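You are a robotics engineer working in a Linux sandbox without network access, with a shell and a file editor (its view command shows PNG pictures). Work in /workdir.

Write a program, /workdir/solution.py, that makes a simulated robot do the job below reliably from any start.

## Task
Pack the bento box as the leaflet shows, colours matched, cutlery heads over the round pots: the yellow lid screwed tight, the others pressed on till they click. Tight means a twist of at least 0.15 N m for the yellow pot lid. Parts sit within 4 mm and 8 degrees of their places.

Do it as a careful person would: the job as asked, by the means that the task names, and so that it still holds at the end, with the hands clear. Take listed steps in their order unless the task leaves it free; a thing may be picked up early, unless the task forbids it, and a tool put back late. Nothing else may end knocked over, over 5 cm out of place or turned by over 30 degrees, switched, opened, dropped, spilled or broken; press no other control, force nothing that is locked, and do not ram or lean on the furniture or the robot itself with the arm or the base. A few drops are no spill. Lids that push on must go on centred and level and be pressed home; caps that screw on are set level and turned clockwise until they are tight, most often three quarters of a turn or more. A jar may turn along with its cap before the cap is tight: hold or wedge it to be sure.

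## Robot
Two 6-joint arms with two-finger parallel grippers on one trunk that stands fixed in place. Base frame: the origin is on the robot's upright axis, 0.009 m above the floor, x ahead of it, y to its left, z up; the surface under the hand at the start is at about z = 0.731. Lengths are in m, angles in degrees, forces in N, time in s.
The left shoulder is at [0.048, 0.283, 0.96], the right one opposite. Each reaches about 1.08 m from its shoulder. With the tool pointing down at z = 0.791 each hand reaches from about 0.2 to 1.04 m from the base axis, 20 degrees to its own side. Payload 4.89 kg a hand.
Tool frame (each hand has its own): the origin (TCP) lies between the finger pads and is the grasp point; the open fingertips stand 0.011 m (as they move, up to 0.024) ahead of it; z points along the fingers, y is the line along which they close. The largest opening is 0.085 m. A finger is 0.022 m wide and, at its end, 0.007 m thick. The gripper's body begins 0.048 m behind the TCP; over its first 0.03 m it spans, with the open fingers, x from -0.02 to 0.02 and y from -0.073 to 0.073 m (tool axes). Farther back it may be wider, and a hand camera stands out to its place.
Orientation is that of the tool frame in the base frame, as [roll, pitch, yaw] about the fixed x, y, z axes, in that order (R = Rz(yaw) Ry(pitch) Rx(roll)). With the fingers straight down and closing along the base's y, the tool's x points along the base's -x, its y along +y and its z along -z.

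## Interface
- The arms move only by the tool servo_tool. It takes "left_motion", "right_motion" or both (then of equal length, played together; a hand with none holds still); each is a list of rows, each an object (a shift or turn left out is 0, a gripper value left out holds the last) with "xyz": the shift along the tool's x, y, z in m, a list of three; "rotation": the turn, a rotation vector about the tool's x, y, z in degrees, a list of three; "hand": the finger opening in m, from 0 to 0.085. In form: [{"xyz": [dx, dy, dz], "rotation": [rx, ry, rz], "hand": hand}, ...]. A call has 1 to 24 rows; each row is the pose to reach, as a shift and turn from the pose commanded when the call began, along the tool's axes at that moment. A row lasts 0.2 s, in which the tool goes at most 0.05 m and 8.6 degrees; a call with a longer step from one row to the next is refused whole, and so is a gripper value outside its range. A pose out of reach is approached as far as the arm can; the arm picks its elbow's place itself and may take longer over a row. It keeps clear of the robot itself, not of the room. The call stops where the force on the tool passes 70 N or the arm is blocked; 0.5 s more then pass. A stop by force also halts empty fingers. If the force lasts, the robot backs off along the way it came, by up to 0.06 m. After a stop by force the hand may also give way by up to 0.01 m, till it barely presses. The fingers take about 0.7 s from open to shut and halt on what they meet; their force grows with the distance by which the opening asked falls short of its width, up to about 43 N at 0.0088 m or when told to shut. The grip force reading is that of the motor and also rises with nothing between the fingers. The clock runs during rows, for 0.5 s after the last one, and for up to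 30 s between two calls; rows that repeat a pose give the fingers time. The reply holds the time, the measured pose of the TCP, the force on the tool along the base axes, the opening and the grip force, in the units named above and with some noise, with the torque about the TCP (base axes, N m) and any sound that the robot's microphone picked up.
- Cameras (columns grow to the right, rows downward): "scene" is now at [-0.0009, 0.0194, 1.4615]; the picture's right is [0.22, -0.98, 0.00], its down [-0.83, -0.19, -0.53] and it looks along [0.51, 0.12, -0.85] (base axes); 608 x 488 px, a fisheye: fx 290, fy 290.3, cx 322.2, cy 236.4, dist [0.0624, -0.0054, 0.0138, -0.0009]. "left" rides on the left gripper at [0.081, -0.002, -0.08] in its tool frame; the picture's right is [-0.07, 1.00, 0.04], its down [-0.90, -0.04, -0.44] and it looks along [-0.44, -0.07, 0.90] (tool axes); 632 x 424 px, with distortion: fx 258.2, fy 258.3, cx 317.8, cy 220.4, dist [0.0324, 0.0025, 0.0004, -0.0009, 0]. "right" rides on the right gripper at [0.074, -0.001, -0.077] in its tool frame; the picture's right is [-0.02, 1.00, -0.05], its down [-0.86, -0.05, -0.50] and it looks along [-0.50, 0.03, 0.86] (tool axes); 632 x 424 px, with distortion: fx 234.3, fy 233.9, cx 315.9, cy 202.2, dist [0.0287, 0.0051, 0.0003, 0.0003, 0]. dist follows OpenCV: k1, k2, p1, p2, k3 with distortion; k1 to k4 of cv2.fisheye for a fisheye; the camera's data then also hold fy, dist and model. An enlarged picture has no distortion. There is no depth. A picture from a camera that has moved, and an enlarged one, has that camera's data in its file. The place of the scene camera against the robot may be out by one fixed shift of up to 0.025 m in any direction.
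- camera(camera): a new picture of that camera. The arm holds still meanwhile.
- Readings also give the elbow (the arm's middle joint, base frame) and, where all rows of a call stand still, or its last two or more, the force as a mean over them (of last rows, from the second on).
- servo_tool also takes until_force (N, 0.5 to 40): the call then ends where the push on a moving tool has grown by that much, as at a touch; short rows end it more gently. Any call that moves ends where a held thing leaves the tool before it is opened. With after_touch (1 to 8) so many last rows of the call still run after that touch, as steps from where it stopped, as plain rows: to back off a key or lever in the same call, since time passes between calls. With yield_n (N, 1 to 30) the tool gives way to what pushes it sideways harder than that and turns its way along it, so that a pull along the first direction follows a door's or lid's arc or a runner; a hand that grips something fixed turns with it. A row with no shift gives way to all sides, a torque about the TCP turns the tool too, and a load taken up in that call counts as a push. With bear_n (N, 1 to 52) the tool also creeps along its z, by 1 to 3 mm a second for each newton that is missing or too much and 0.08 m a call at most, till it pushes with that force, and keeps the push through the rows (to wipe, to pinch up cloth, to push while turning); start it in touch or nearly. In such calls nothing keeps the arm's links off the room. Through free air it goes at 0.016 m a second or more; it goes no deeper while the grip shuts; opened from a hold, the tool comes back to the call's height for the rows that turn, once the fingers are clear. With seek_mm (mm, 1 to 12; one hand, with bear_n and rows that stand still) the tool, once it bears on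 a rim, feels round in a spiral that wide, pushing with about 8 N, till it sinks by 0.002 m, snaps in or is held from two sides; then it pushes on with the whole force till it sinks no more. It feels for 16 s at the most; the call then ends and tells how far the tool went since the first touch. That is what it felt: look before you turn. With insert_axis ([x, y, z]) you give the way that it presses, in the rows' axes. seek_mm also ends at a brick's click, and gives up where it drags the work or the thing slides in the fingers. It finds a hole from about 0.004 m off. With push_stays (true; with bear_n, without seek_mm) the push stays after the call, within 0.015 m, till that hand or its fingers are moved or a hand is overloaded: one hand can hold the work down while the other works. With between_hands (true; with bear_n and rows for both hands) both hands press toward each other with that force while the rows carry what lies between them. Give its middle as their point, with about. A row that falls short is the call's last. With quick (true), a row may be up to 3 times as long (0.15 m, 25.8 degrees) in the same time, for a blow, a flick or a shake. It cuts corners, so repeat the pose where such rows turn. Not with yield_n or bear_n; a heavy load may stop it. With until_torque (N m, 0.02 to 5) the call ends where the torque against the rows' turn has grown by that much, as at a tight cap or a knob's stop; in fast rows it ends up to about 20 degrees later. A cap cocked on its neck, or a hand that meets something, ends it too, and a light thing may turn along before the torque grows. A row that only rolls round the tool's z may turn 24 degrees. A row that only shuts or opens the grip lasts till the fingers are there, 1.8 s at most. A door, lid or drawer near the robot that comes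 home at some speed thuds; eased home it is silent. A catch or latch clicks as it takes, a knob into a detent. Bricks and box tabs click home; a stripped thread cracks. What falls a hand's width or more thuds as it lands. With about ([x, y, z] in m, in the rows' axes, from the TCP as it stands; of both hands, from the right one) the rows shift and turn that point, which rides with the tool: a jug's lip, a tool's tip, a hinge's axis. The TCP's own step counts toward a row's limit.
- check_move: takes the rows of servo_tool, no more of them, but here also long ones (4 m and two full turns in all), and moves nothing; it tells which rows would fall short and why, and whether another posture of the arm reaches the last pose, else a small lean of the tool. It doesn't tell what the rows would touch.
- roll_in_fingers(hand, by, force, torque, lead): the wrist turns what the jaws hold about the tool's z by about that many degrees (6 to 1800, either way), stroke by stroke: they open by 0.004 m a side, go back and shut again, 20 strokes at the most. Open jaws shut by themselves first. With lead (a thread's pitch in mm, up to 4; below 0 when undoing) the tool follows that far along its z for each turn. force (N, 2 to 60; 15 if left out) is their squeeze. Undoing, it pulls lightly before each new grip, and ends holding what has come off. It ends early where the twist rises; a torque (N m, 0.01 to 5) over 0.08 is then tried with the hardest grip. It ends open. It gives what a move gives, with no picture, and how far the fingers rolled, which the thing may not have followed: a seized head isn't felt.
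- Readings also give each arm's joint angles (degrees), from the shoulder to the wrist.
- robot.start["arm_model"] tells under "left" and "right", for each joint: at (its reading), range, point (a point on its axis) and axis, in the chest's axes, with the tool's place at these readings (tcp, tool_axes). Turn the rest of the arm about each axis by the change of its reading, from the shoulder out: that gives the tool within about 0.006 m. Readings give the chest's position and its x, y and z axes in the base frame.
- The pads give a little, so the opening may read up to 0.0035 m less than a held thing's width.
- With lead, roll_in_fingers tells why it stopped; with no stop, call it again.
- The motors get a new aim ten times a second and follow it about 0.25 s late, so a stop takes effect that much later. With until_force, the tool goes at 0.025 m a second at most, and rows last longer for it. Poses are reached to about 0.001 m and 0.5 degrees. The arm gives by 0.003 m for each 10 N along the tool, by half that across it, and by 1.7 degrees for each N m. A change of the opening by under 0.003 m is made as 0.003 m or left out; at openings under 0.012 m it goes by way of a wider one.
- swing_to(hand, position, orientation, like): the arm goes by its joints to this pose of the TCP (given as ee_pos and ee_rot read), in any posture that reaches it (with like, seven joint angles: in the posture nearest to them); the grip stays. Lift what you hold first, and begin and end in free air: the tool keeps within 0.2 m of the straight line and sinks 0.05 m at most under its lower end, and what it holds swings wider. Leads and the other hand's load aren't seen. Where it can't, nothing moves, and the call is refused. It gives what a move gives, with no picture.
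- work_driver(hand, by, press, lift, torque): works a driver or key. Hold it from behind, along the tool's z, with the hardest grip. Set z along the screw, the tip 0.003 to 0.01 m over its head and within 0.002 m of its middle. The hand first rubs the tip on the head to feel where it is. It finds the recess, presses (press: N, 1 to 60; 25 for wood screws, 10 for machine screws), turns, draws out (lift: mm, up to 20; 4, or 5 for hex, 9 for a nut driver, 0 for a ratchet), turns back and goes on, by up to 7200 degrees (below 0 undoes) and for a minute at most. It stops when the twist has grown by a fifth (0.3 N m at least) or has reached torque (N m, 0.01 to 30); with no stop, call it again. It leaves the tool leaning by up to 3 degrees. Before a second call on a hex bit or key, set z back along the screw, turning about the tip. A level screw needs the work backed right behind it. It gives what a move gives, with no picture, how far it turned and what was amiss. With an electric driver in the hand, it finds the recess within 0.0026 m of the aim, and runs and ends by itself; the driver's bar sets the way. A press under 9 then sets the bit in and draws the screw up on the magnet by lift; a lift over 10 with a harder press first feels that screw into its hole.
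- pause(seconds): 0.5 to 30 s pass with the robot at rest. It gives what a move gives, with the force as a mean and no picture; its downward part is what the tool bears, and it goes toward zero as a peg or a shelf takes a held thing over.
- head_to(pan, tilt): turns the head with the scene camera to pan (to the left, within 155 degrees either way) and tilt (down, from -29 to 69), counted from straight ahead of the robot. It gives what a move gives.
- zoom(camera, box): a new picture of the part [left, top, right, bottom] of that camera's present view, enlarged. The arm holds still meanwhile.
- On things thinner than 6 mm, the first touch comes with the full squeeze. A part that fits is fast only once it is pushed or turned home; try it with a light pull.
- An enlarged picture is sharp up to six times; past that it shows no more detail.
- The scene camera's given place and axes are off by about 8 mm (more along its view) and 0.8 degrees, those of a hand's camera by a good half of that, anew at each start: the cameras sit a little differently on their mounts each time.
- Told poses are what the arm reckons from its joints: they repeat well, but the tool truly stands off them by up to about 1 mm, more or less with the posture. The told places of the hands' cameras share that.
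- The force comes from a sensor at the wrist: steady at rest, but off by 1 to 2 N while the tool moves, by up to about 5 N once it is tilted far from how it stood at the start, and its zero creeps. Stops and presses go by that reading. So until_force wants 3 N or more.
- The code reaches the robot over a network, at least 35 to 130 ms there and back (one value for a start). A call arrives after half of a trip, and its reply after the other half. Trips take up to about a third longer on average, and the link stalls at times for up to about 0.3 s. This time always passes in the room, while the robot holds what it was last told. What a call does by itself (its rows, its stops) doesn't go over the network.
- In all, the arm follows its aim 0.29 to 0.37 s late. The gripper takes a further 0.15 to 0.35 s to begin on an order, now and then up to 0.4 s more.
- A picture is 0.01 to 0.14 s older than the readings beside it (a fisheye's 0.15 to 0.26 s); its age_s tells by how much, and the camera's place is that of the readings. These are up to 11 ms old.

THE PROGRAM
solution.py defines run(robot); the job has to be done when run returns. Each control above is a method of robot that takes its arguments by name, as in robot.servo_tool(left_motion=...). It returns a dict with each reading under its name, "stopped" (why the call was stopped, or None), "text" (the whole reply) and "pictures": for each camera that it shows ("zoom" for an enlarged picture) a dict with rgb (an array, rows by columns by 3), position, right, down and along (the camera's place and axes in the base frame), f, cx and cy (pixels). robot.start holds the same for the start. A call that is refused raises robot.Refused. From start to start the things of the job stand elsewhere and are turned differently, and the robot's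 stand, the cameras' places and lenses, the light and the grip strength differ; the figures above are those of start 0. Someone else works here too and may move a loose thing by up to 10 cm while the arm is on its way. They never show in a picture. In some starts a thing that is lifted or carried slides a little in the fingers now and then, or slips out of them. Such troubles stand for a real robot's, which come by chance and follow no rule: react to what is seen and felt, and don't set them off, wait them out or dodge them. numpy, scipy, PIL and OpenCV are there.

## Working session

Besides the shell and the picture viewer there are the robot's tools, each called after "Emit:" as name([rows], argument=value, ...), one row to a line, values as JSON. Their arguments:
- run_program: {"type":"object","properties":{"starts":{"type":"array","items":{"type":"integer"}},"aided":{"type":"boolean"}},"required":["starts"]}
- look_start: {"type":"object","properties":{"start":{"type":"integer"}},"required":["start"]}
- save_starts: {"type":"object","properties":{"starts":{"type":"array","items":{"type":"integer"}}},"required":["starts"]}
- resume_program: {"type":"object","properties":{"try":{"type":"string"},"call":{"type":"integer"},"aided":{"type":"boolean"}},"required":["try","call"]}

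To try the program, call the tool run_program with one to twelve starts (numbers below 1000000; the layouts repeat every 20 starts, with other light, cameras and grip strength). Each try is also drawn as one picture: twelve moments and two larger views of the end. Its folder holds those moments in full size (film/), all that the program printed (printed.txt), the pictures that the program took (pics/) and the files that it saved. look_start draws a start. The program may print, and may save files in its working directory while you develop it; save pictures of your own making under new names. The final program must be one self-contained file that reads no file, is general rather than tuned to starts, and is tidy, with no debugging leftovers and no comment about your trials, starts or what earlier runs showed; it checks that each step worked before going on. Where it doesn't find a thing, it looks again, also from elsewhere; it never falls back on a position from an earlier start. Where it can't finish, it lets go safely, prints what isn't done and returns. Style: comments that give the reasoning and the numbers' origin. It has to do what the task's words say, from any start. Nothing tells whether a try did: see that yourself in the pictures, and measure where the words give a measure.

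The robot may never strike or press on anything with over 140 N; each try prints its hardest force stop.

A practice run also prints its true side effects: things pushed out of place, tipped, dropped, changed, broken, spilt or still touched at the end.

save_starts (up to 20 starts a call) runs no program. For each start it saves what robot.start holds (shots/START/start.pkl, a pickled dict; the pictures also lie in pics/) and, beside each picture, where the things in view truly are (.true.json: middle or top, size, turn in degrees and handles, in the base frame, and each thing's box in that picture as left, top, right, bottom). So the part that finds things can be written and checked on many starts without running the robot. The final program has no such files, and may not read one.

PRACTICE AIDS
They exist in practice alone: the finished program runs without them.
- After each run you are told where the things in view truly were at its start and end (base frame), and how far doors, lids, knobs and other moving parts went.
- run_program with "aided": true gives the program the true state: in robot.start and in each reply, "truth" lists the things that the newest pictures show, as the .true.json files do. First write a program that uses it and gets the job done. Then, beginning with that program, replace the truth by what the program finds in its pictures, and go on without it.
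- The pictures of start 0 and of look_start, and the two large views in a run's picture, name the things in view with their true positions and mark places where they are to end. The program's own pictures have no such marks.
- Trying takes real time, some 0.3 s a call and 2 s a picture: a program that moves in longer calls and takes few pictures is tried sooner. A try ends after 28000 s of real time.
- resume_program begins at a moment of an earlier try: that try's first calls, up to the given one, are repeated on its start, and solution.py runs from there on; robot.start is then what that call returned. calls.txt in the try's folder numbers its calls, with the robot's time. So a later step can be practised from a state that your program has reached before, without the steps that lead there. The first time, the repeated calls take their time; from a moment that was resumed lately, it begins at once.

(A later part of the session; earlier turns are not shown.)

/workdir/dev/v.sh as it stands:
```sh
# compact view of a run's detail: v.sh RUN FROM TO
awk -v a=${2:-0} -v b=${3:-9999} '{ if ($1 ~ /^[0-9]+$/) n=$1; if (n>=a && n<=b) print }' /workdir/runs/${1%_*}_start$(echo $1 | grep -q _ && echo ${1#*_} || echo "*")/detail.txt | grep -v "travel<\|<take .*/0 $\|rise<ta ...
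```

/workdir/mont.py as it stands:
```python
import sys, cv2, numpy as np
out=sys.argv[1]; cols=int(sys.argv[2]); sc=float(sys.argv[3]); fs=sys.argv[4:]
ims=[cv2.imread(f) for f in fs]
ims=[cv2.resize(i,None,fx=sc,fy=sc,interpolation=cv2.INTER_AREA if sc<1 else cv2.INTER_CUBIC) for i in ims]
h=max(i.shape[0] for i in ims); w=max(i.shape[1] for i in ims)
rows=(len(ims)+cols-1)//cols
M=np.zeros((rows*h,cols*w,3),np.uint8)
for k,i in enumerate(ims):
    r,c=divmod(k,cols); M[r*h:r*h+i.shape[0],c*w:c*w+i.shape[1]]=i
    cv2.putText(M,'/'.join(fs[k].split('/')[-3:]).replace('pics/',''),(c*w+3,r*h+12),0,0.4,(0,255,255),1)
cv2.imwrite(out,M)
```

View /workdir/runs/049_start165/film.png

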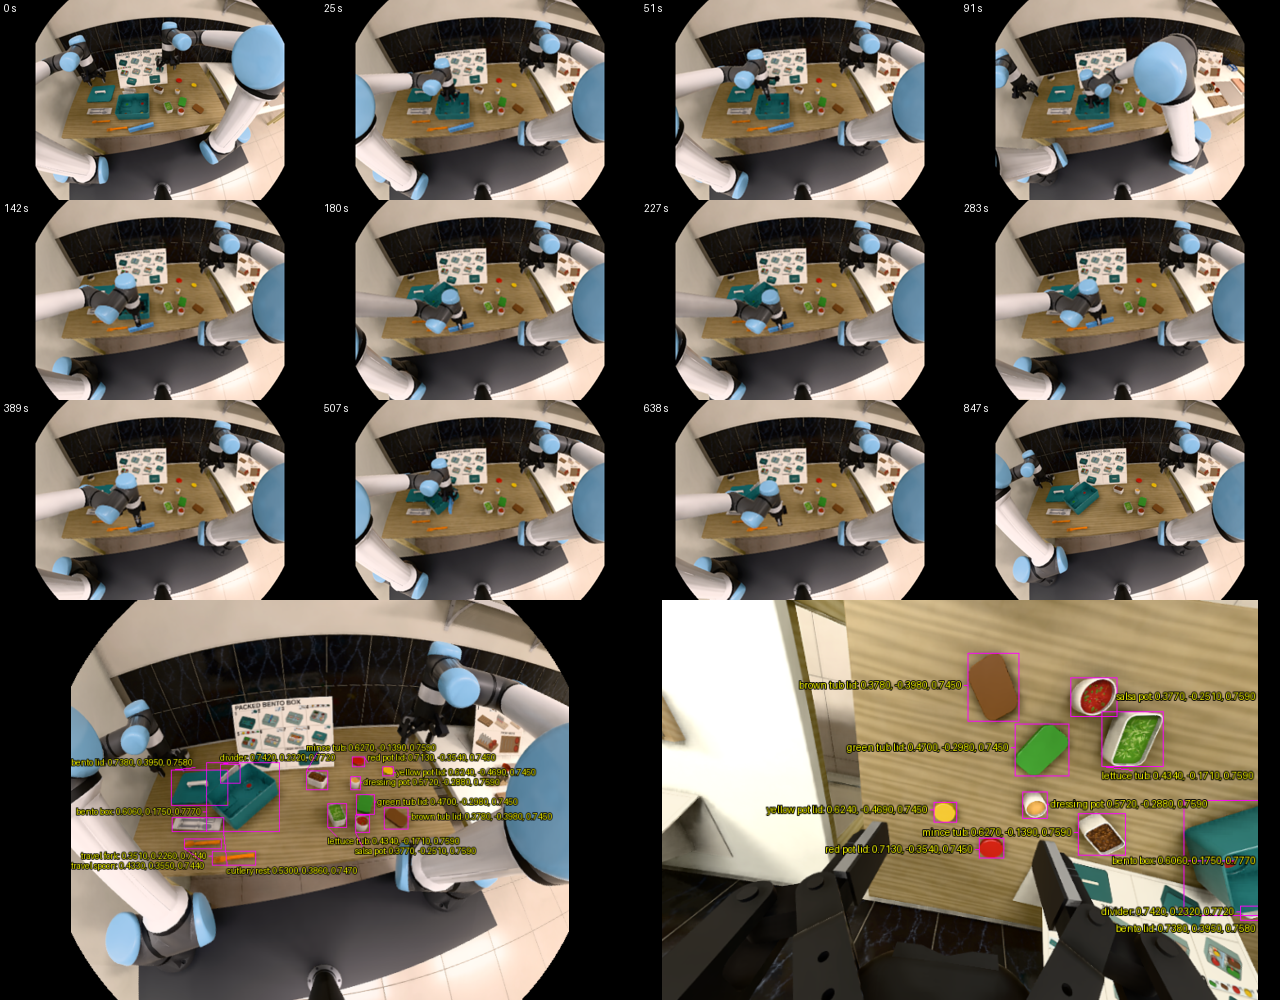

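```bash
cd /workdir && grep -n "green\|==== state" runs/049_start158/detail.txt | cut -c1-190 | sed -n 1,75p; python3 dev/slips.py "04[89]*" | tail -20
```

```text
33:==== state 52 left [['ice pack']] cpu 43
35:scale 0.9682 table 0.7406 yellow lid [336 -125] 0; lettuce tub [477 -73] 164; green lid [697 -114] 30; ice pack [294 84] 85; red lid [690 -343] 0; salsa pot [509 -341] 0; mince tub [539 -
73:==== state 79 left [['divider', 'divider']] cpu 44
114:==== state 108 left [['divider']] cpu 45
153:==== state 135 left [['lettuce tub', 'mince tub', 'salsa pot', 'dressing pot']] cpu 45
190:==== state 161 left [['lettuce tub', 'mince tub', 'dressing pot']] cpu 46
227:==== state 187 left [['lettuce tub', 'mince tub']] cpu 47
265:==== state 214 left [['lettuce tub']] cpu 48
302:==== state 240 left [['green lid', 'brown lid', 'red lid', 'yellow lid']] cpu 49
359:==== state 283 left [['green lid', 'brown lid', 'yellow lid']] cpu 50
406:==== state 318 left [['green lid', 'yellow lid']] cpu 51
408:    320 search green lid [1.00 1.00 1.00 1.00 0.26 0.24] [694.1 -115.4 740.2] 29.9
410:    322 search green lid [1.00 1.00 1.00 0.27 0.26 0.24] [694.2 -115.4 740.2] 29.9
411:== approach green lid [694.2 -115.4 740.6] 29.9 merit 8.2 room 4.6
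414:    325 fit take green lid 1.00 d [-0.3 0.2 0.0] [0.0 0.0 0.1] at [693.8 -115.3 740.6] 30.0
415:    322 fit take green lid 1.00 d [0.4 -0.1 -0.7] [0.0 0.0 -0.0] at [694.3 -115.2 739.9] 30.0
424:!!!! 333 the green lid slipped in the fingers; trying again
428:    338 search green lid [0.95 0.95 0.93 0.93 0.29 0.18] [743.8 -210.1 740.6] 35.8
430:    340 search green lid [1.00 1.00 1.00 1.00 0.26 0.26] [743.7 -209.1 740.4] 36.4
431:== approach green lid [743.7 -209.1 740.6] 36.4 merit 8.5 room 40.5
434:    343 fit take green lid 1.00 d [-0.2 0.0 0.0] [0.0 0.0 0.1] at [743.5 -209.2 740.6] 36.5
435:    340 fit take green lid 1.00 d [0.5 -0.0 -0.8] [0.0 0.0 -0.0] at [743.9 -208.9 739.8] 36.4
444:    352 fit held green lid 0.91 d [0.6 0.2 0.2] [-0.0 0.0 -0.1] at [576.0 93.5 820.6] -2.5
445:    352 fit held green lid 0.95 d [0.1 0.2 0.9] [-0.0 0.0 -0.1] at [575.5 93.5 821.3] -2.5
446:    352 fit held green lid 0.95 d [0.1 0.2 5.9] [-0.0 0.0 -0.1] at [575.5 93.5 821.3] -2.5
447:    352 fit held green lid 0.95 d [0.1 0.2 10.9] [-0.0 0.0 -0.1] at [575.5 93.5 821.3] -2.5
448:    352 fit held green lid 0.93 d [0.1 0.2 5.1] [-0.0 0.4 -0.1] at [575.5 93.5 821.5] -2.5
449:    352 fit held green lid 0.93 d [-5.9 0.2 5.1] [-0.0 0.4 -0.1] at [575.5 93.5 821.5] -2.5
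450:    352 fit held green lid 0.93 d [6.0 0.2 5.1] [-0.0 0.4 -0.1] at [575.5 93.5 821.5] -2.5
451:== held green lid seen [-0.1 0.2 -0.9] tilt 0.2
465:== lower green lid False off [-0.9 0.5 -6.5] [0.2 -0.1 -0.2]
471:    371 fit held green lid 0.91 d [0.3 -0.3 0.1] [-0.1 0.0 -0.1] at [570.8 97.1 820.9] -2.9
472:    371 fit held green lid 0.91 d [0.0 -0.3 0.5] [-0.1 0.0 -0.1] at [570.5 97.1 821.3] -2.9
473:    371 fit held green lid 0.91 d [0.0 -0.3 5.5] [-0.1 0.0 -0.1] at [570.5 97.1 821.3] -2.9
474:    371 fit held green lid 0.91 d [0.0 -0.3 10.5] [-0.1 0.0 -0.1] at [570.5 97.1 821.3] -2.9
475:    371 fit held green lid 0.91 d [-0.2 -0.3 5.1] [-0.1 0.6 -0.1] at [570.2 97.2 821.9] -2.9
476:    371 fit held green lid 0.93 d [-6.2 -0.3 5.0] [-0.1 0.6 -0.1] at [570.3 97.2 821.8] -2.9
477:    371 fit held green lid 0.89 d [5.8 -0.3 5.1] [-0.1 0.6 -0.1] at [570.2 97.2 821.9] -2.9
478:== held green lid seen [-0.3 -0.3 -0.1] tilt 0.3
523:== lower green lid False off [-2.8 0.6 -5.6] [0.2 -0.2 0.1]
529:    421 fit held green lid 0.91 d [0.0 0.4 0.2] [-0.1 0.0 -0.0] at [565.2 103.0 820.4] -2.8
530:    421 fit held green lid 0.91 d [-0.2 0.4 0.5] [-0.1 0.0 0.0] at [565.0 103.0 820.7] -2.8
531:    421 fit held green lid 0.91 d [-0.2 0.4 5.5] [-0.1 0.0 0.0] at [565.0 103.0 820.7] -2.8
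532:    421 fit held green lid 0.91 d [-0.2 0.4 10.5] [-0.1 0.0 0.0] at [565.0 103.0 820.7] -2.8
533:    421 fit held green lid 0.93 d [-0.8 0.4 5.5] [-0.1 0.3 -0.0] at [564.4 103.0 821.7] -2.8
534:    421 fit held green lid 0.93 d [-6.7 0.4 5.4] [-0.1 0.3 -0.0] at [564.4 103.0 821.6] -2.8
535:    421 fit held green lid 0.91 d [5.2 0.4 5.5] [-0.1 0.3 -0.0] at [564.4 103.0 821.7] -2.8
536:== held green lid seen [-0.0 0.4 -0.2] tilt 0.4
582:== lower green lid False off [-2.4 0.0 -5.6] [-0.1 -0.1 -0.1]
589:== lower green lid True off [-0.2 -0.0 0.6] [-0.1 0.1 0.1]
593:!!!! 475 the green lid does not go in; trying again
597:    479 search green lid [1.00 1.00 1.00 0.26 0.26 0.26] [743.6 -208.6 740.4] 36.3
599:    481 search green lid [1.00 1.00 1.00 0.26 0.26 0.26] [743.5 -208.6 740.4] 36.3
600:== approach green lid [743.5 -208.6 740.6] 36.3 merit 8.5 room 40.0
603:    484 fit take green lid 1.00 d [-0.1 0.1 0.0] [0.0 0.0 0.0] at [743.4 -208.6 740.6] 36.3
604:    481 fit take green lid 1.00 d [0.3 -0.0 -0.5] [0.0 0.0 0.0] at [743.6 -208.5 740.1] 36.3
616:    497 fit held green lid 0.93 d [0.2 0.3 0.1] [-0.0 0.0 -0.2] at [558.7 107.1 820.6] -3.4
617:    497 fit held green lid 0.93 d [0.0 0.3 0.3] [-0.0 0.0 -0.2] at [558.6 107.1 820.8] -3.4
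618:    497 fit held green lid 0.93 d [0.0 0.3 5.3] [-0.0 0.0 -0.2] at [558.6 107.1 820.8] -3.4
619:    497 fit held green lid 0.93 d [0.0 0.3 10.2] [-0.0 0.0 -0.2] at [558.6 107.1 820.7] -3.4
620:    497 fit held green lid 0.93 d [-0.1 0.3 4.5] [-0.0 0.3 -0.2] at [558.5 107.1 821.0] -3.4
621:    497 fit held green lid 0.93 d [-6.0 0.3 4.5] [-0.0 0.3 -0.2] at [558.5 107.1 821.0] -3.4
622:    497 fit held green lid 0.93 d [5.9 0.3 4.5] [-0.0 0.3 -0.2] at [558.5 107.1 821.0] -3.4
623:== held green lid seen [-0.2 0.3 -0.1] tilt 0.2
637:== lower green lid False off [-1.9 0.9 -6.7] [-0.1 0.1 -0.3]
643:    516 fit held green lid 0.93 d [-0.2 -0.0 0.0] [-0.1 0.0 -0.1] at [553.5 111.3 820.8] -3.5
644:    516 fit held green lid 0.93 d [-0.1 -0.0 -0.1] [-0.1 0.0 -0.1] at [553.6 111.3 820.7] -3.5
645:    516 fit held green lid 0.93 d [-0.1 -0.0 4.9] [-0.1 0.0 -0.1] at [553.6 111.3 820.7] -3.5
646:    516 fit held green lid 0.93 d [-0.1 -0.0 9.9] [-0.1 0.0 -0.1] at [553.6 111.3 820.7] -3.5
647:    516 fit held green lid 0.95 d [-0.6 -0.0 4.9] [-0.1 0.7 -0.1] at [553.1 111.3 821.7] -3.5
648:    516 fit held green lid 0.95 d [-6.6 -0.0 4.8] [-0.1 0.7 -0.1] at [553.1 111.3 821.6] -3.5
649:    516 fit held green lid 0.95 d [5.4 -0.0 4.9] [-0.1 0.7 -0.1] at [553.0 111.3 821.7] -3.5
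650:== held green lid seen [0.1 -0.0 0.1] tilt 0.1
683:== lower green lid False off [-2.4 0.0 -6.0] [-0.1 -0.1 -0.0]
689:    554 fit held green lid 0.89 d [0.7 0.1 0.2] [-0.1 0.0 0.0] at [549.1 116.4 821.0] -3.9
048_start141 564 box lid move<lift 7/12 t 2.9 moved [-13.  -2.  83.] tilt None off None | left: [] calls 600 cp
049_start148 120 divider send<move<lift 6/7 t 2.7 moved [ 1.  0. 81.] tilt None off None | left: [] calls 562 cp
049_start148 525 box lid send<move<lift 6/7 t 2.7 moved [-0.  0. 87.] tilt None off None | left: [] calls 562 cp
049_start153 147 salsa pot send<move<lift 6/6 t 2.7 moved [-0.  0. 79.] tilt None off None | left: [] calls 560 cp
049_start157 148 salsa pot d<move<rise<lift 5/5 t 1.0 moved [-1.  0. 20.] tilt None off None | left: [] calls 588 cp
049_start158 329 green lid send<move<lift 7/7 t 2.9 moved [-0. -0. 80.] tilt None off None |  left: [['green lid']
049_start158 895 green lid send<move<set_in 4/4 t 119.8 moved [-245.  352.   80.] tilt None off None |  left: [['green lid']
049_start162 63 ice pack send<move<lift 6/7 t 2.7 moved [-0.  0. 85.] tilt None off None | left: [] calls 575 cp
049_start162 267 yellow lid <travel<find_box 16/19 t 6.6 moved [-43. 473.  86.] tilt None off None | left: [] calls 575 cp
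049_start165 328 ice pack send<move<lift 4/7 t 2.3 moved [-0.  0. 68.] tilt None off None | left: [['ice pack'], 
20 runs 327 picks
```

View /workdir/runs/049_start158/film.png

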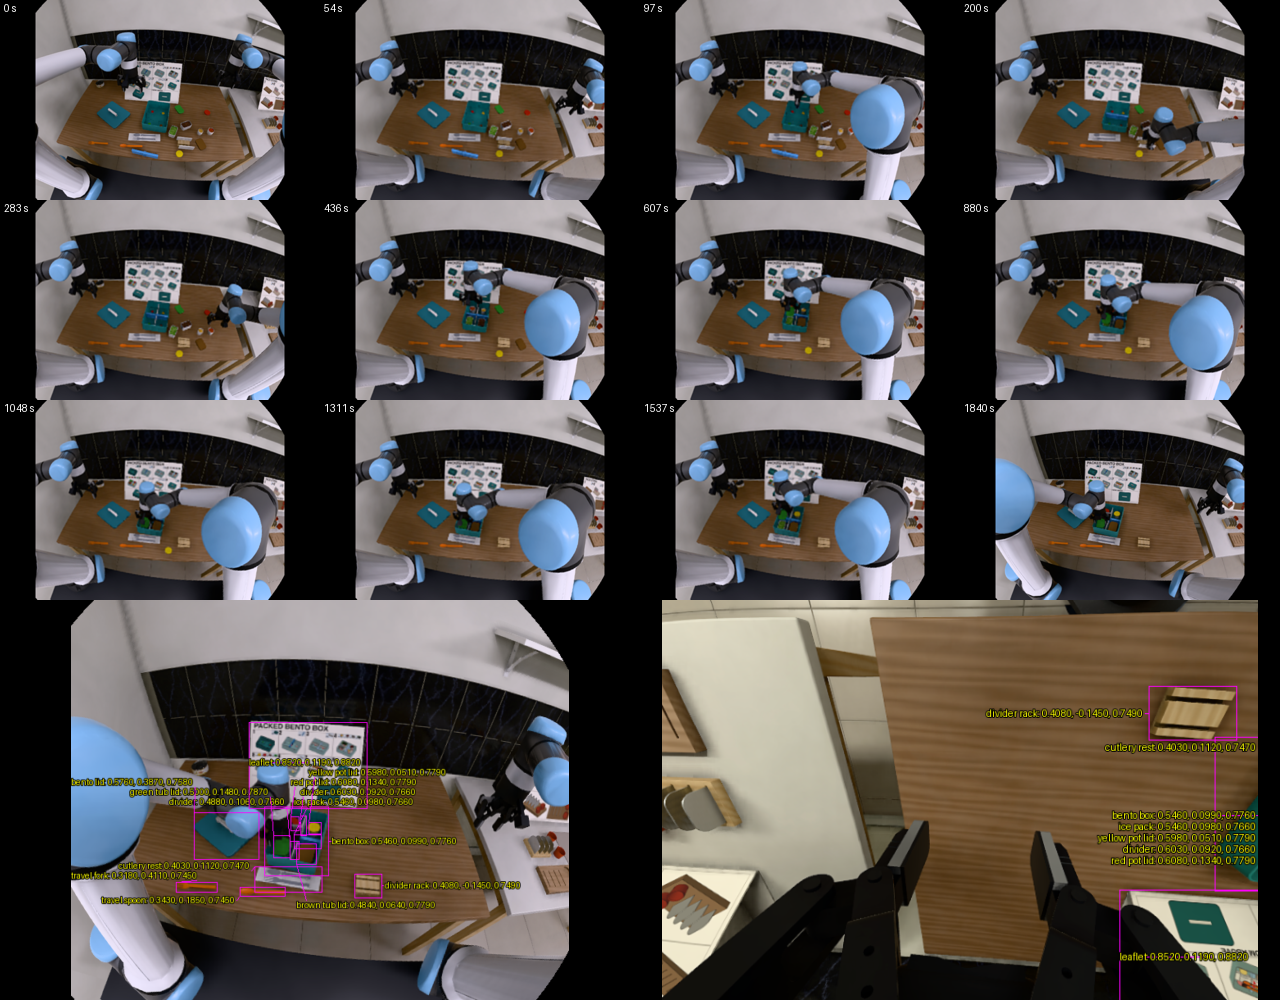

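```bash
cd /workdir && sed -n '385,404p;436,443p;452,470p;479,495p' runs/049_start158/detail.txt | sed "s/{'until_force': 4.0}//; s/  */ /g" | cut -c1-230; ls runs/049_start158/dbg | tr '\n' ' ' | cut -c1-900
```

```text
300 r send<move<set_in 4 p [527.4 14.3 846.4] [-177.1 -0.1 177.3] F [0.3 0.3 0.3] T [-0.04 0.08 0.00] w 53.0/35 
301 r send<feel<lower 9 p [527.4 14.4 812.3] [-177.1 -0.1 177.3] F [0.0 0.0 0.5] T [0.02 0.03 0.01] w 53.0/35 
302 r send<feel<set_down<lower 12 p [527.0 15.2 801.6] [-177.1 -0.1 177.3] F [-0.7 0.5 1.7] T [-0.02 0.03 0.02] w 53.0/35 stopped in row 11 
== lower brown lid True off [-0.1 1.2 -1.1] [-0.1 0.1 -0.0]
303 r send<fingers<let_go 2 p [527.1 14.3 801.4] [-177.2 -0.1 177.4] F [-0.4 0.4 0.3] T [0.05 0.08 0.02] w 56.1/0 
304 r send<move<withdraw<let_go 5 p [526.8 15.1 815.8] [-177.1 -0.1 177.3] F [-0.1 0.1 0.1] T [-0.02 0.00 -0.02] w 56.4/0 
305 r send<move<rise<withdraw 4 p [527.0 14.8 853.9] [-177.1 -0.1 177.3] F [0.1 -0.1 -0.2] T [0.02 0.02 0.00] w 56.4/0 
306 r send<move<lean_on 2 p [526.1 13.5 854.2] [-179.8 0.0 177.4] F [0.1 0.5 0.0] T [-0.08 0.04 0.01] w 56.4/0 
307 r send<fingers<lean_on<press_home 2 p [526.1 13.5 854.1] [-179.8 0.0 177.3] F [0.2 0.3 0.4] T [-0.05 0.06 0.01] w 0.0/28 
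308 r send<feel<lean_on 8 p [527.0 13.8 815.8] [-179.8 0.0 177.3] F [0.1 0.0 0.5] T [0.00 0.03 0.02] w 0.0/28 
309 r send<feel<lean_on 8 p [526.8 12.6 809.5] [-179.8 0.0 177.4] F [0.2 -0.1 1.3] T [0.03 0.03 0.00] w 0.0/25 stopped in row 7 (
== lean brown lid 1.1
310 r send<bear<press_home 8 {'bear_n': 15} p [527.3 13.5 808.7] [-180.0 0.2 177.4] F [-1.7 -0.4 15.8] T [-0.02 0.09 0.01] w 0.0/25 
311 r send<bear<press_home 8 {'bear_n': 30} p [527.2 13.3 807.8] [179.8 0.3 177.3] F [-3.1 -1.2 26.5] T [0.06 0.24 -0.01] w 0.0/25 heard: snap
312 r send<relax<lift_off<press_home 3 p [527.2 13.2 808.2] [179.9 0.3 177.3] F [0.0 0.9 12.0] T [0.02 0.07 0.01] w 0.0/25 
313 r send<move<rise<lift_off 3 p [526.3 12.3 816.8] [-179.9 0.1 177.3] F [0.4 0.1 -0.5] T [-0.02 0.08 0.01] w 0.0/28 
314 r send<move<travel<inspect 5 p [526.1 12.7 884.5] [-180.0 -0.1 176.8] F [-0.1 0.2 -0.1] T [-0.02 0.01 0.00] w 85.3/0 
315 r send<move<travel<find_box 5 p [557.9 53.2 884.4] [180.0 -0.1 177.3] F [-0.3 0.0 0.1] T [-0.01 -0.03 0.00] w 85.3/0 
 316 fit find_box box 0.89 d [0.4 -0.4 -0.2] [0.0 0.0 0.2] at [585.5 51.3 740.4] -2.6
317 r send<move<inspect 3 p [576.1 10.0 884.1] [179.9 -0.1 177.3] F [0.0 0.5 0.2] T [-0.07 0.03 0.01] w 85.3/0 
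344 r send<feel<take 3 p [743.8 -209.0 766.1] [179.9 0.0 -143.5] F [-0.4 -0.2 0.6] T [0.03 -0.02 0.01] w 65.3/0 
345 r send<fingers<grips<take 2 p [743.8 -209.0 766.2] [179.9 -0.1 -143.5] F [-0.2 0.2 0.9] T [-0.03 0.00 0.01] w 53.0/35 
346 r send<move<rise<lift 5 p [743.5 -209.2 786.1] [179.9 -0.1 -143.5] F [0.1 0.0 -0.4] T [0.01 0.04 0.00] w 53.0/34 
347 r send<move<lift 8 p [727.1 -210.1 846.7] [179.9 0.0 -143.5] F [0.3 0.1 -0.1] T [0.00 0.07 0.01] w 53.0/35 
348 r send<move<travel<find_box 12 p [558.5 53.0 845.9] [-180.0 0.2 177.6] F [0.3 -0.6 0.1] T [0.09 0.07 0.00] w 53.0/35 
 349 fit find_box box 1.00 d [0.3 0.0 -0.2] [0.0 0.0 0.0] at [585.8 51.3 740.4] -2.5
350 r send<move<sight<set_in 3 p [575.7 93.3 846.0] [-180.0 0.2 177.6] F [-0.7 -1.1 -0.1] T [0.15 -0.09 0.01] w 53.0/35 
 349 fit remeasure lettuce tub 0.95 d [-0.0 -0.3 0.0] [0.0 0.0 -0.1] at [530.7 95.0 744.5] -2.5
353 r send<move<set_in 4 p [531.3 93.4 846.0] [177.2 0.0 177.6] F [0.4 -0.9 0.4] T [0.13 0.07 0.02] w 53.0/35 
354 r send<feel<lower 9 p [531.4 93.4 811.6] [177.2 0.0 177.6] F [-0.1 -0.2 0.9] T [0.04 0.00 0.02] w 53.0/35 
355 r send<feel<set_down<lower 12 p [531.6 93.6 807.8] [177.2 0.0 177.6] F [-0.4 -0.6 1.8] T [0.04 0.01 0.01] w 53.0/35 stopped in row 6 (
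356 r send<bear<lower<set_in 8 {'bear_n': 8, 'seek_mm': 4} p [531.3 94.5 806.7] [177.3 0.2 176.8] F [-0.8 -1.7 7.7] T [-0.06 0.15 0.03] w 53.0/34 the right tool went since the first touch: [-0.0004, 0.0011, -0.0008]
357 r send<relax<lower<set_in 3 p [530.9 94.3 807.0] [176.8 0.2 177.4] F [1.2 -0.7 2.6] T [0.04 0.04 0.03] w 53.0/35 
358 r send<move<lower 3 p [530.6 94.4 810.0] [176.8 0.1 177.9] F [0.6 -0.5 0.3] T [0.07 0.13 0.02] w 53.0/35 
359 r send<feel<set_down<lower 10 p [530.6 94.3 807.0] [176.8 0.2 177.9] F [-0.2 -0.3 0.4] T [0.05 -0.04 0.01] w 53.0/35 stopped in row 6 (
360 r send<move<lower 3 p [530.8 93.1 810.8] [176.8 0.2 177.9] F [0.1 -0.5 -0.4] T [0.07 0.04 0.01] w 53.0/34 
361 r send<feel<set_down<lower 11 p [530.8 92.3 806.9] [176.8 0.2 177.9] F [-0.2 -0.6 1.3] T [0.08 0.02 0.01] w 53.0/34 stopped in row 5 (
362 r send<move<lower 3 p [529.7 94.1 810.6] [176.9 -0.4 177.3] F [0.1 -0.9 -0.3] T [0.14 0.03 0.02] w 53.0/35 
363 r send<feel<set_down<lower 11 p [530.0 94.3 807.1] [176.9 -0.3 177.3] F [-0.4 -0.7 0.9] T [0.10 -0.03 0.01] w 53.0/35 stopped in row 6 (
364 r send<move<lower 3 p [532.0 93.4 811.1] [176.9 -0.3 177.4] F [-0.6 -0.6 -0.5] T [0.09 -0.06 -0.01] w 53.0/34 
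365 r send<feel<set_down<lower 11 p [531.8 93.6 807.0] [177.2 0.1 177.8] F [0.2 -0.4 1.1] T [0.05 0.08 0.01] w 53.0/35 stopped in row 6 (
== lower green lid False off [-0.9 0.5 -6.5] [0.2 -0.1 -0.2]
366 r send<move<set_in 7 p [531.0 93.2 846.2] [177.2 0.1 177.8] F [-0.3 -0.2 -0.6] T [0.03 -0.02 0.01] w 53.0/34 
367 r send<move<travel<find_box 5 p [558.4 52.5 846.2] [-179.9 -0.2 177.8] F [0.1 0.1 0.3] T [-0.01 0.04 0.01] w 53.0/34 
 368 fit find_box box 1.00 d [-5.8 3.7 -0.1] [0.0 0.0 -0.2] at [580.2 55.3 740.5] -2.7
369 r send<move<sight<set_in 3 p [570.8 97.2 846.4] [180.0 -0.2 177.3] F [-0.3 -0.8 0.2] T [0.11 -0.02 0.02] w 53.0/35 
 368 fit remeasure lettuce tub 0.95 d [-0.0 0.1 0.0] [0.0 0.0 0.1] at [525.3 99.3 744.5] -2.6
372 r send<move<set_in 4 p [525.2 98.5 846.1] [177.0 -0.1 177.8] F [0.4 -0.6 0.0] T [0.09 0.08 0.01] w 53.0/35 
373 r send<feel<lower 9 p [525.3 98.4 812.1] [177.0 -0.1 177.8] F [-0.6 -0.4 0.4] T [0.06 -0.06 0.01] w 53.0/35 
374 r send<feel<set_down<lower 12 p [525.6 98.2 807.3] [177.0 0.0 177.8] F [-0.2 -0.4 1.3] T [0.03 -0.02 0.02] w 53.0/35 stopped in row 6 (
375 r send<bear<lower<set_in 8 {'bear_n': 8, 'seek_mm': 4} p [525.3 99.2 806.4] [177.0 0.1 177.0] F [-0.3 -1.2 8.9] T [-0.17 0.17 0.00] w 53.0/35 the right tool went since the first touch: [-0.0003, 0.001, -0.0004]
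376 r send<relax<lower<set_in 3 p [525.4 99.2 806.5] [177.1 0.2 177.5] F [-0.1 -1.1 2.9] T [0.05 0.01 0.00] w 53.0/35 
377 r send<move<lower 3 p [525.6 98.4 809.7] [177.0 0.1 177.5] F [0.3 -0.7 -0.7] T [0.10 0.04 0.01] w 53.0/35 
378 r send<feel<set_down<lower 10 p [525.4 98.5 806.6] [177.0 0.1 177.5] F [-0.2 -0.6 0.6] T [0.07 0.00 0.01] w 53.0/35 stopped in row 5 (
379 r send<bear<set_down<lower 8 {'bear_n': 8} p [525.6 98.4 806.4] [177.2 0.1 177.5] F [-1.4 -1.7 7.2] T [-0.04 0.06 0.01] w 53.0/35 
380 r send<relax<lower<set_in 3 p [525.0 98.3 806.5] [177.0 0.2 177.5] F [0.2 -0.6 2.9] T [-0.01 -0.10 0.02] w 53.0/35 
381 r send<move<lower 3 p [525.3 97.1 809.4] [176.6 0.0 178.0] F [-0.1 -0.5 0.4] T [0.07 0.01 0.02] w 53.0/35 
382 r send<feel<set_down<lower 10 p [525.0 97.1 806.4] [176.6 0.0 178.0] F [-0.1 -1.0 0.4] T [0.13 -0.02 0.01] w 53.0/35 stopped in row 6 (
383 r send<bear<set_down<lower 8 {'bear_n': 8} p [525.2 97.1 806.1] [176.8 0.1 178.0] F [-1.2 -1.7 8.7] T [-0.08 0.04 0.01] w 53.0/35 
384 r send<relax<lower<set_in 3 p [524.6 96.8 806.4] [176.6 0.2 178.0] F [0.3 -0.7 3.0] T [0.03 -0.11 0.02] w 53.0/35 
385 r send<move<lower 3 p [523.2 97.7 809.5] [176.6 0.1 177.5] F [0.6 -0.5 -0.6] T [0.09 0.09 0.02] w 53.0/35 
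386 r send<feel<set_down<lower 10 p [523.5 97.7 806.6] [176.7 0.2 177.5] F [-0.2 -0.2 1.1] T [0.02 0.01 0.03] w 53.0/35 stopped in row 5 (
387 r send<bear<set_down<lower 8 {'bear_n': 8} p [523.8 98.4 806.5] [176.8 0.2 177.5] F [-1.0 -1.7 7.0] T [-0.08 0.08 0.02] w 53.0/35 
388 r send<relax<lower<set_in 3 p [523.8 98.4 806.6] [176.7 0.2 177.5] F [-0.5 -1.3 3.1] T [0.05 0.03 0.03] w 53.0/35 
003.jpg 003.pkl 004.jpg 004.pkl 005.jpg 005.pkl 007.jpg 007.pkl 009.jpg 009.pkl 011.jpg 011.pkl 013.jpg 013.pkl 015.jpg 015.pkl 025.jpg 025.pkl 028.jpg 028.pkl 030.jpg 030.pkl 032.jpg 032.pkl 034.jpg 034.pkl 036.jpg 036.pkl 046.jpg 046.pkl 048.jpg 048.pkl 049.jpg 049.pkl 050.jpg 050.pkl 051.jpg 051.pkl 052.jpg 052.pkl 054.jpg 054.pkl 056.jpg 056.pkl 059.jpg 059.pkl 065.jpg 065.pkl 066.jpg 066.pkl 071.jpg 071.pkl 077.jpg 077.pkl 079.jpg 079.pkl 082.jpg 082.pkl 084.jpg 084.pkl 087.jpg 087.pkl 093.jpg 093.pkl 094.jpg 094.pkl 100.jpg 100.pkl 1001.jpg 1001.pkl 1003.jpg 1003.pkl 1006.jpg 1006.pkl 1012.jpg 1012.pkl 1014.jpg 1014.pkl 1017.jpg 1017.pkl 1019.jpg 1019.pkl 1020.jpg 1020.pkl 106.jpg 106.pkl 108.jpg 108.pkl 110.jpg 110.pkl 112.jpg 112.pkl 115.jpg 115.pkl 121.jpg 121.pkl 122.jpg 122.pkl 127.jpg 127.pkl 133.jpg 133.pkl 135.jpg 135.pkl 137.jpg 137.pkl 139.jpg 139.pkl 142.jpg 142.pkl 148.
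```

```bash
cd /workdir && ls runs/049_start158/dbg/{29[5-9],34[0-9],35[0-9],36[0-9],37[0-2]}.jpg 2>/dev/null | tr '\n' ' '; python3 mont.py /tmp/m.png 3 0.7 runs/049_start158/dbg/{298,299,343,351,352,370}.jpg; sed -n '418,427p' runs/049_start158/detail.txt | sed "s/{'until_force': 4.0}//; s/  */ /g" | cut -c1-230
```

```text
runs/049_start158/dbg/296.jpg runs/049_start158/dbg/298.jpg runs/049_start158/dbg/299.jpg runs/049_start158/dbg/340.jpg runs/049_start158/dbg/343.jpg runs/049_start158/dbg/349.jpg runs/049_start158/dbg/351.jpg runs/049_start158/dbg/352.jpg runs/049_start158/dbg/368.jpg runs/049_start158/dbg/370.jpg runs/049_start158/dbg/371.jpg 328 r send<move<rise<lift 5 p [693.6 -115.2 786.5] [-179.9 0.0 -150.0] F [-0.1 -0.7 -0.4] T [0.10 0.00 -0.01] w 53.0/35 
329 r send<move<lift 7 p [693.4 -115.4 846.6] [-179.9 0.0 -150.0] F [0.2 -0.1 -0.2] T [0.02 0.05 -0.01] w 41.1/0 stopped in row 7 (right hand): the held thing left the tool; the commanded pose is now the measured one
330 r send<fingers<grips<set_aside 2 p [693.3 -115.4 846.5] [-179.9 0.0 -150.0] F [0.1 -0.4 -0.2] T [0.06 0.04 -0.01] w 41.1/0 
331 r send<fingers<let_go<set_aside 2 p [693.3 -115.4 846.5] [-179.9 0.0 -150.0] F [0.0 -0.6 -0.2] T [0.09 0.02 -0.01] w 56.1/0 
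332 r send<move<withdraw<let_go 5 p [693.3 -115.2 861.5] [-179.9 0.0 -150.0] F [-0.2 0.0 -0.3] T [0.00 -0.02 0.00] w 56.1/0 
333 r send<move<rise<withdraw 2 p [693.2 -115.2 871.6] [-179.9 0.0 -150.0] F [-0.1 -0.3 -0.3] T [0.05 0.00 -0.01] w 56.1/0 
!!!! 333 the green lid slipped in the fingers; trying again
334 r send<move<withdraw 5 p [693.4 -115.2 886.9] [-179.9 0.0 -150.0] F [0.6 0.0 -0.1] T [0.01 0.10 0.01] w 56.1/0 
335 r send<move<rise<withdraw 2 p [693.4 -115.4 896.8] [-179.9 0.0 -150.0] F [0.1 -0.8 -0.1] T [0.11 0.02 0.00] w 56.1/0 
336 r send<move<travel<approach 4 p [692.9 -115.2 893.6] [-179.9 0.0 -150.0] F [-0.3 -0.3 0.5] T [0.05 -0.02 0.00] w 85.3/0 
```

View /tmp/m.png

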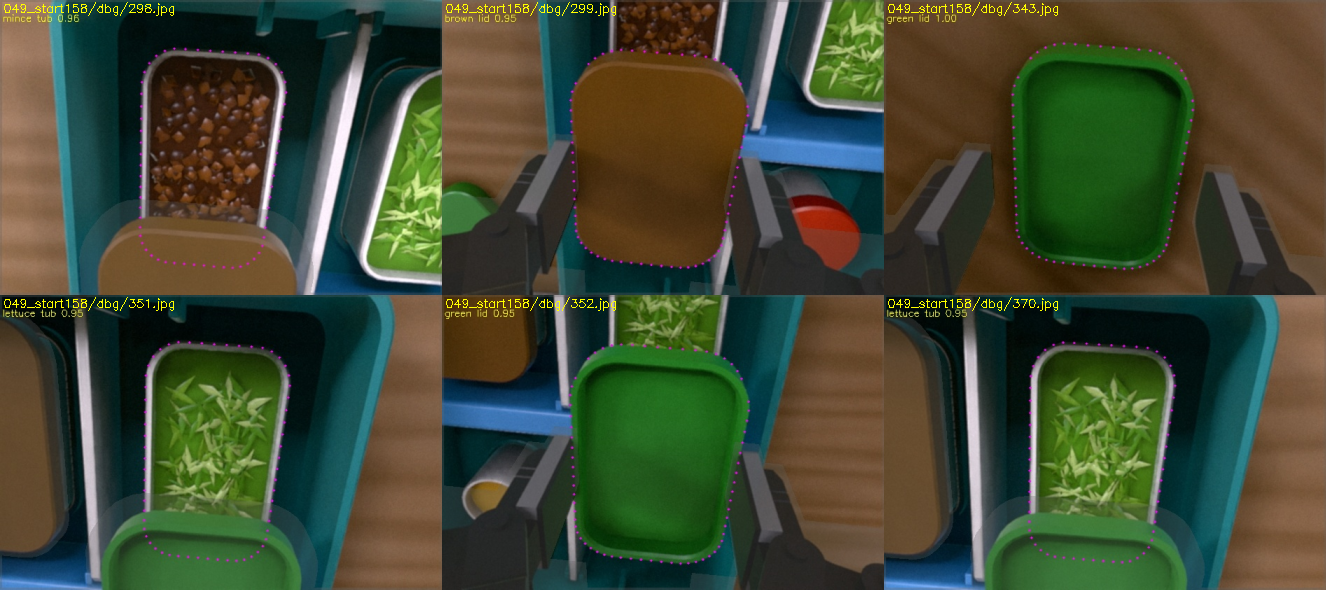

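```bash
cd /workdir && python3 dev/slips.py "0[2-4]*" | cut -c1-150; cat dev/tail.py | head -150
```

```text
020_start5 52 ice pack move<rise<lift 5/6 t 2.5 moved [ 0.  0. 80.] tilt None off None | eft: [['ice pack'], [
022_start1 116 divider l<find_box<sight 8/19 t 4.8 moved [ 10. 225.  79.] tilt 0 off [ -8. -96.] | left: [] calls 544 cp
025_start24 175 salsa pot move<rise<lift 5/5 t 1.0 moved [ 0. -0. 20.] tilt 0 off [-2.  1.] | left: [] calls 543 cp
028_start42 413 yellow lid l<find_box<sight 8/19 t 5.0 moved [-20. 219.  87.] tilt 0 off [ -3. -45.] | left: [] calls 702 cp
028_start47 92 divider move<lift 4/6 t 2.3 moved [-0.  0. 75.] tilt 0 off [-4.  2.] | left: [] calls 550 cp
028_start48 406 brown lid l<find_box<sight 5/24 t 4.4 moved [31. 85. 87.] tilt 0 off [ 54. -25.] | left: [] calls 574 cp
031_start102 228 lettuce tub move<lift 6/7 t 2.7 moved [ 0. -0. 86.] tilt 0 off [-4. -3.] | left: [] calls 582 cp
031_start69 268 yellow lid l<find_box<sight 8/17 t 4.8 moved [ 26. 203.  77.] tilt 0 off [ -2. -85.] | left: [] calls 584 cp
032_start103 497 spoon l<find_box<sight 6/14 t 4.6 moved [ 74. -59.  85.] tilt 0 off [-40.   7.] | left: [] calls 581 cp
032_start103 515 spoon move<lift 7/7 t 2.9 moved [-0.  0. 85.] tilt 0 off [-10. -27.] | left: [] calls 581 cp
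032_start68 93 divider l<find_box<sight 19/21 t 7.2 moved [ 91. 587.  81.] tilt 180 off [ 28. -89.] | left: [['dressing pot
032_start68 326 dressing pot move<lift 5/7 t 2.5 moved [-0. -0. 81.] tilt 88 off [ -4. -39.] | left: [['dressing pot
033_start12 163 salsa pot move<lift 4/7 t 2.3 moved [-0. -0. 72.] tilt None off None | left: [] calls 575 cp
033_start12 384 brown lid move<lift 7/7 t 2.9 moved [-9. -1. 88.] tilt None off None | left: [] calls 575 cp
041_start31 192 salsa pot l<find_box<sight 13/17 t 6.0 moved [127. 338.  89.] tilt 23 off [ -6. -62.] | left: [['salsa pot'],
048_start141 564 box lid move<lift 7/12 t 2.9 moved [-13.  -2.  83.] tilt None off None | left: [] calls 600 cp
049_start148 120 divider send<move<lift 6/7 t 2.7 moved [ 1.  0. 81.] tilt None off None | left: [] calls 562 cp
049_start148 525 box lid send<move<lift 6/7 t 2.7 moved [-0.  0. 87.] tilt None off None | left: [] calls 562 cp
049_start153 147 salsa pot send<move<lift 6/6 t 2.7 moved [-0.  0. 79.] tilt None off None | left: [] calls 560 cp
049_start157 148 salsa pot d<move<rise<lift 5/5 t 1.0 moved [-1.  0. 20.] tilt None off None | left: [] calls 588 cp
049_start158 329 green lid send<move<lift 7/7 t 2.9 moved [-0. -0. 80.] tilt None off None |  left: [['green lid']
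049_start158 895 green lid send<move<set_in 4/4 t 119.8 moved [-245.  352.   80.] tilt None off None |  left: [['green lid']
049_start162 63 ice pack send<move<lift 6/7 t 2.7 moved [-0.  0. 85.] tilt None off None | left: [] calls 575 cp
049_start162 267 yellow lid <travel<find_box 16/19 t 6.6 moved [-43. 473.  86.] tilt None off None | left: [] calls 575 cp
049_start165 328 ice pack send<move<lift 4/7 t 2.3 moved [-0.  0. 68.] tilt None off None | left: [['ice pack'], 
99 runs 1169 picks


# ------------------------------------------------------------------ development wrapper
import pickle, time, os, traceback, json
CFG={}
DET=open('detail.txt','w')
def det(*a): print(*a,file=DET,flush=True)
def f1(v,n=1): return '['+' '.join('%.*f'%(n,x) for x in np.ravel(v))+']'
class Spy:
    def __init__(s,robot): s.r=robot; s.n=0; s.start=robot.start; s.Refused=robot.Refused; s.truth=None
    def __getattr__(s,name):
        if name.startswith('__'): raise AttributeError(name)
        def call(**kw):
            rep=getattr(s.r,name)(**kw); s.n+=1
            if rep.get('truth'): s.truth=rep['truth']
            if name=='servo_tool':
                side='left' if 'left_motion' in kw else 'right'; rows=kw[side+'_motion']
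                import inspect as I
                who='<'.join(f.function for f in I.stack(0)[2:7] if f.function not in ('follow','pack_one','pack','run','w','<module>','_run_code','_run_module_as_main'))
                extra=[l for l in rep['text'].split('\n') if not l.startswith(('clock','left_','right_','chest','head pan','left joints','right joints'))]
                det(s.n,side[0],who,len(rows),{k:v for k,v in kw.items() if 'motion' not in k} or '','p',f1(np.array(rep[side+'_ee_pos'])*1000),f1(rep[side+'_ee_rot']),'F',f1(rep[side+'_wrist_force']),'T',f1(rep[side+'_wrist_torque'],2),'w %.1f/%.0f'%(rep[side+'_gripper_width']*1000,rep[side+'_finger_force']),' | '.join(l[:18] if 'as much as was asked' in l else l[:CFG.get('txt',200)] for l in extra))
            return rep
        return call
SPY=None; PICS=[]
_pi=Picture.__init__
def pi(self,data,camera):
    _pi(self,data,camera); self.n=SPY.n; self.data=data; self.fits=[]; self.truth=SPY.truth; PICS.append(self)
    flush(6)
Picture.__init__=pi
def flush(keep):
    os.makedirs('dbg',exist_ok=True)
    while len(PICS)>keep:
        p=PICS.pop(0)
        im=p.data['rgb'].copy(); im[p.clear==0]=im[p.clear==0]*0.7+30
        best={}
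        for name,shape,scale,pose,sup in p.fits:
            if sup>=best.get(name,(0,0,0,0.3))[3]: best[name]=(shape,scale,pose,sup)
        for k,(name,(shape,scale,pose,sup)) in enumerate(best.items()):
            T=inverse(p.pose)@sized(pose,scale); pts,ac,c=shape.outline(inverse(T)[:3,3])
            for u,v in p.pixels(apply(T,pts[c])):
                if abs(u)<5000 and abs(v)<5000: cv2.circle(im,(int(u*16),int(v*16)),18,(255,0,255),-1,cv2.LINE_AA,4)
            cv2.putText(im,'%s %.2f'%(name,sup),(3,30+14*k),0,0.45,(255,255,0),1)
        cv2.imwrite('dbg/%03d.jpg'%p.n,im[...,::-1])
        pickle.dump(dict(data=p.data,clear=np.packbits(p.clear),camera=p.camera.name,err=p.camera.error,truth=p.truth,fits=[(n,sc,po,su) for n,sh,sc,po,su in p.fits]),open('dbg/%03d.pkl'%p.n,'wb'))
_fp=fit_pose
def fit_pose(shape,scale,pictures,pose,shift,turn,*a,**k):
    r=_fp(shape,scale,pictures,pose,shift,turn,*a,**k)
    name=next((n for n,s in list(SHAPES.items())+[('box',BOX),('ribs',RIBS)] if s.patches is shape.patches),getattr(shape,'name','other'))
    for p in pictures: p.fits.append((name,shape,scale,r[0],r[1]))
    import sys
    f=sys._getframe(1); who=f.f_code.co_name
    if who=='fit_standing': who=f.f_back.f_code.co_name
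    if who=='fit': who='search' if f.f_back.f_code.co_name=='search' or f.f_back.f_back.f_code.co_name=='search' else 'held'
    if who not in('search','fit_askew'):
        d=inverse(pose)@r[0]
        det('   ',pictures[0].n,'fit',who,name,'%.2f'%r[1],'d',f1(d[:3,3]*1000),f1(turn_between(pose,r[0])),'at',f1(r[0][:3,3]*1000),'%.1f'%yaw_of(r[0]))
    return r
_se=search
def search(shape,scale,picture,*a,**k):
    r=_se(shape,scale,picture,*a,**k)
    if picture.camera.name!='scene' and shape is not DOTS and r and r[0][0]>0.3:
        det('   ',picture.n,'search',next((n for n,s in SHAPES.items() if s is shape),'other'),f1([q for q,_ in r],2),f1(r[0][1][:3,3]*1000),'%.1f'%yaw_of(r[0][1]))
    return r
_fa=fit_askew
def fit_askew(shape,scale,picture,pose):
    r=_fa(shape,scale,picture,pose)
    if r[0]>0.55: det('   ',picture.n,'askew',next(n for n,s in SHAPES.items() if s is shape),'%.2f'%r[0],f1(r[1][:3,3]*1000),'tilt %.0f'%tilt_of(r[1]))
    return r
def wrapm(cls,name,fn):
    o=getattr(cls,name)
    def w(self,*a,**k):
        r=o(self,*a,**k); fn(self,r,*a); return r
    setattr(cls,name,w)
def state(w):
    os.makedirs('state',exist_ok=True)
    d={k:v for k,v in w.__dict__.items() if k not in('robot','hands','head')}
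    pickle.dump(dict(d=d,start=SPY.start,err=[c.error for c in (w.head,w.hands[0].camera,w.hands[1].camera)]),open('state/%d.pkl'%SPY.n,'wb'))
wrapm(Packer,'approach',lambda w,r:det('== approach',r[0],f1(r[1][:3,3]*1000),'%.1f'%yaw_of(r[1]),'merit %.1f'%(r[2][0]*1000),'room %.1f'%(1000*w.room(r[2][2],r[2][3],r[1]))))
wrapm(Packer,'lower',lambda w,r,hand,goal,*a:det('== lower',hand.holding,r,'off',f1(1000*apply(inverse(goal),hand.position)),f1(turn_between(goal,hand.pose))))
wrapm(Packer,'free_place',lambda w,r,*a:det('== free',f1(r[:3,3]*1000),'%.0f'%yaw_of(r)))
wrapm(Packer,'lean_on',lambda w,r,hand,name,yaw:det('== lean',name,'%.1f'%(1000*r)))
TN={'spoon':'travel spoon','fork':'travel fork','green lid':'green tub lid','brown lid':'brown tub lid','red lid':'red pot lid','yellow lid':'yellow pot lid','box lid':'bento lid'}
def truly(name,near):
    c=[t for t in SPY.truth or [] if t['name']==TN.get(name,name)]
    return min(c,key=lambda t:np.linalg.norm(np.array(t['centre'])-near)) if c else None
def sh(w,r,hand,name,held):
    mid=(0,0,{'box lid':18.1}.get(name,SHAPES[name].height/2)*w.mm)
    a,b=apply(held,mid),apply(r,mid); t=truly(name,hand.position)
    det('== held',name,'seen',f1(1000*(b-a)),'tilt %.1f'%tilt_of(hand.pose@r),*(('true',f1(1000*(apply(inverse(hand.pose),t['centre'])-a)),t['tilt']) if t else ()))
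wrapm(Packer,'sight_held',sh)
_print=print
def print(*a,**k):
    _print(*a,**k)
    if 'file' not in k: _print('!!!!',SPY.n,*a,file=DET,flush=True)
def done(w,r): state(w); det('==== state',SPY.n,'left',w.to_do[:1],'cpu %.0f'%time.process_time())
wrapm(Packer,'pack_one',done); wrapm(Packer,'set_up',done)
def run(robot):
    global SPY
    SPY=Spy(robot)
    resumed=robot.start.get('clock',1)>0
    if resumed:
        CFG.update(json.load(open('/workdir/dev/cfg.json'))); S=pickle.load(open(CFG['state'],'rb')); SPY.start=S['start']; n0=int(os.path.basename(CFG['state'])[:-4])
    w=Packer(SPY)
    try:
        if resumed:
            w.__dict__.update(S['d'])
            for c,e in zip((w.head,w.hands[0].camera,w.hands[1].camera),S['err']): c.error=e
            SPY.n=n0; rep=SPY.pause(seconds=0.5)
            for h in w.hands: h.read(rep)
        else:
            w.set_up()
            det('leaflet',f1(w.leaflet[:2,3]*1000),yaw_of(w.leaflet),w.leaflet_half)
            det('scale %.4f table %.4f'%(w.scale,w.table),'; '.join('%s %s %d'%(n,f1(p[:2,3]*1000,0),yaw_of(p)) for n,p in w.loose))
        if resumed and CFG.get('exec'): exec(open(CFG['exec']).read(),dict(globals(),w=w))
        else: w.pack()
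        for h in w.hands: w.park(h)
    except Setback as e:
        print('gave up:',e)
        for h in w.hands: h.look()
    except Exception:
        det(traceback.format_exc()); print(traceback.format_exc()[-120:])
    finally:
        flush(0); print('left:',w.to_do,'calls',SPY.n,'cpu %.0f'%time.process_time())
```

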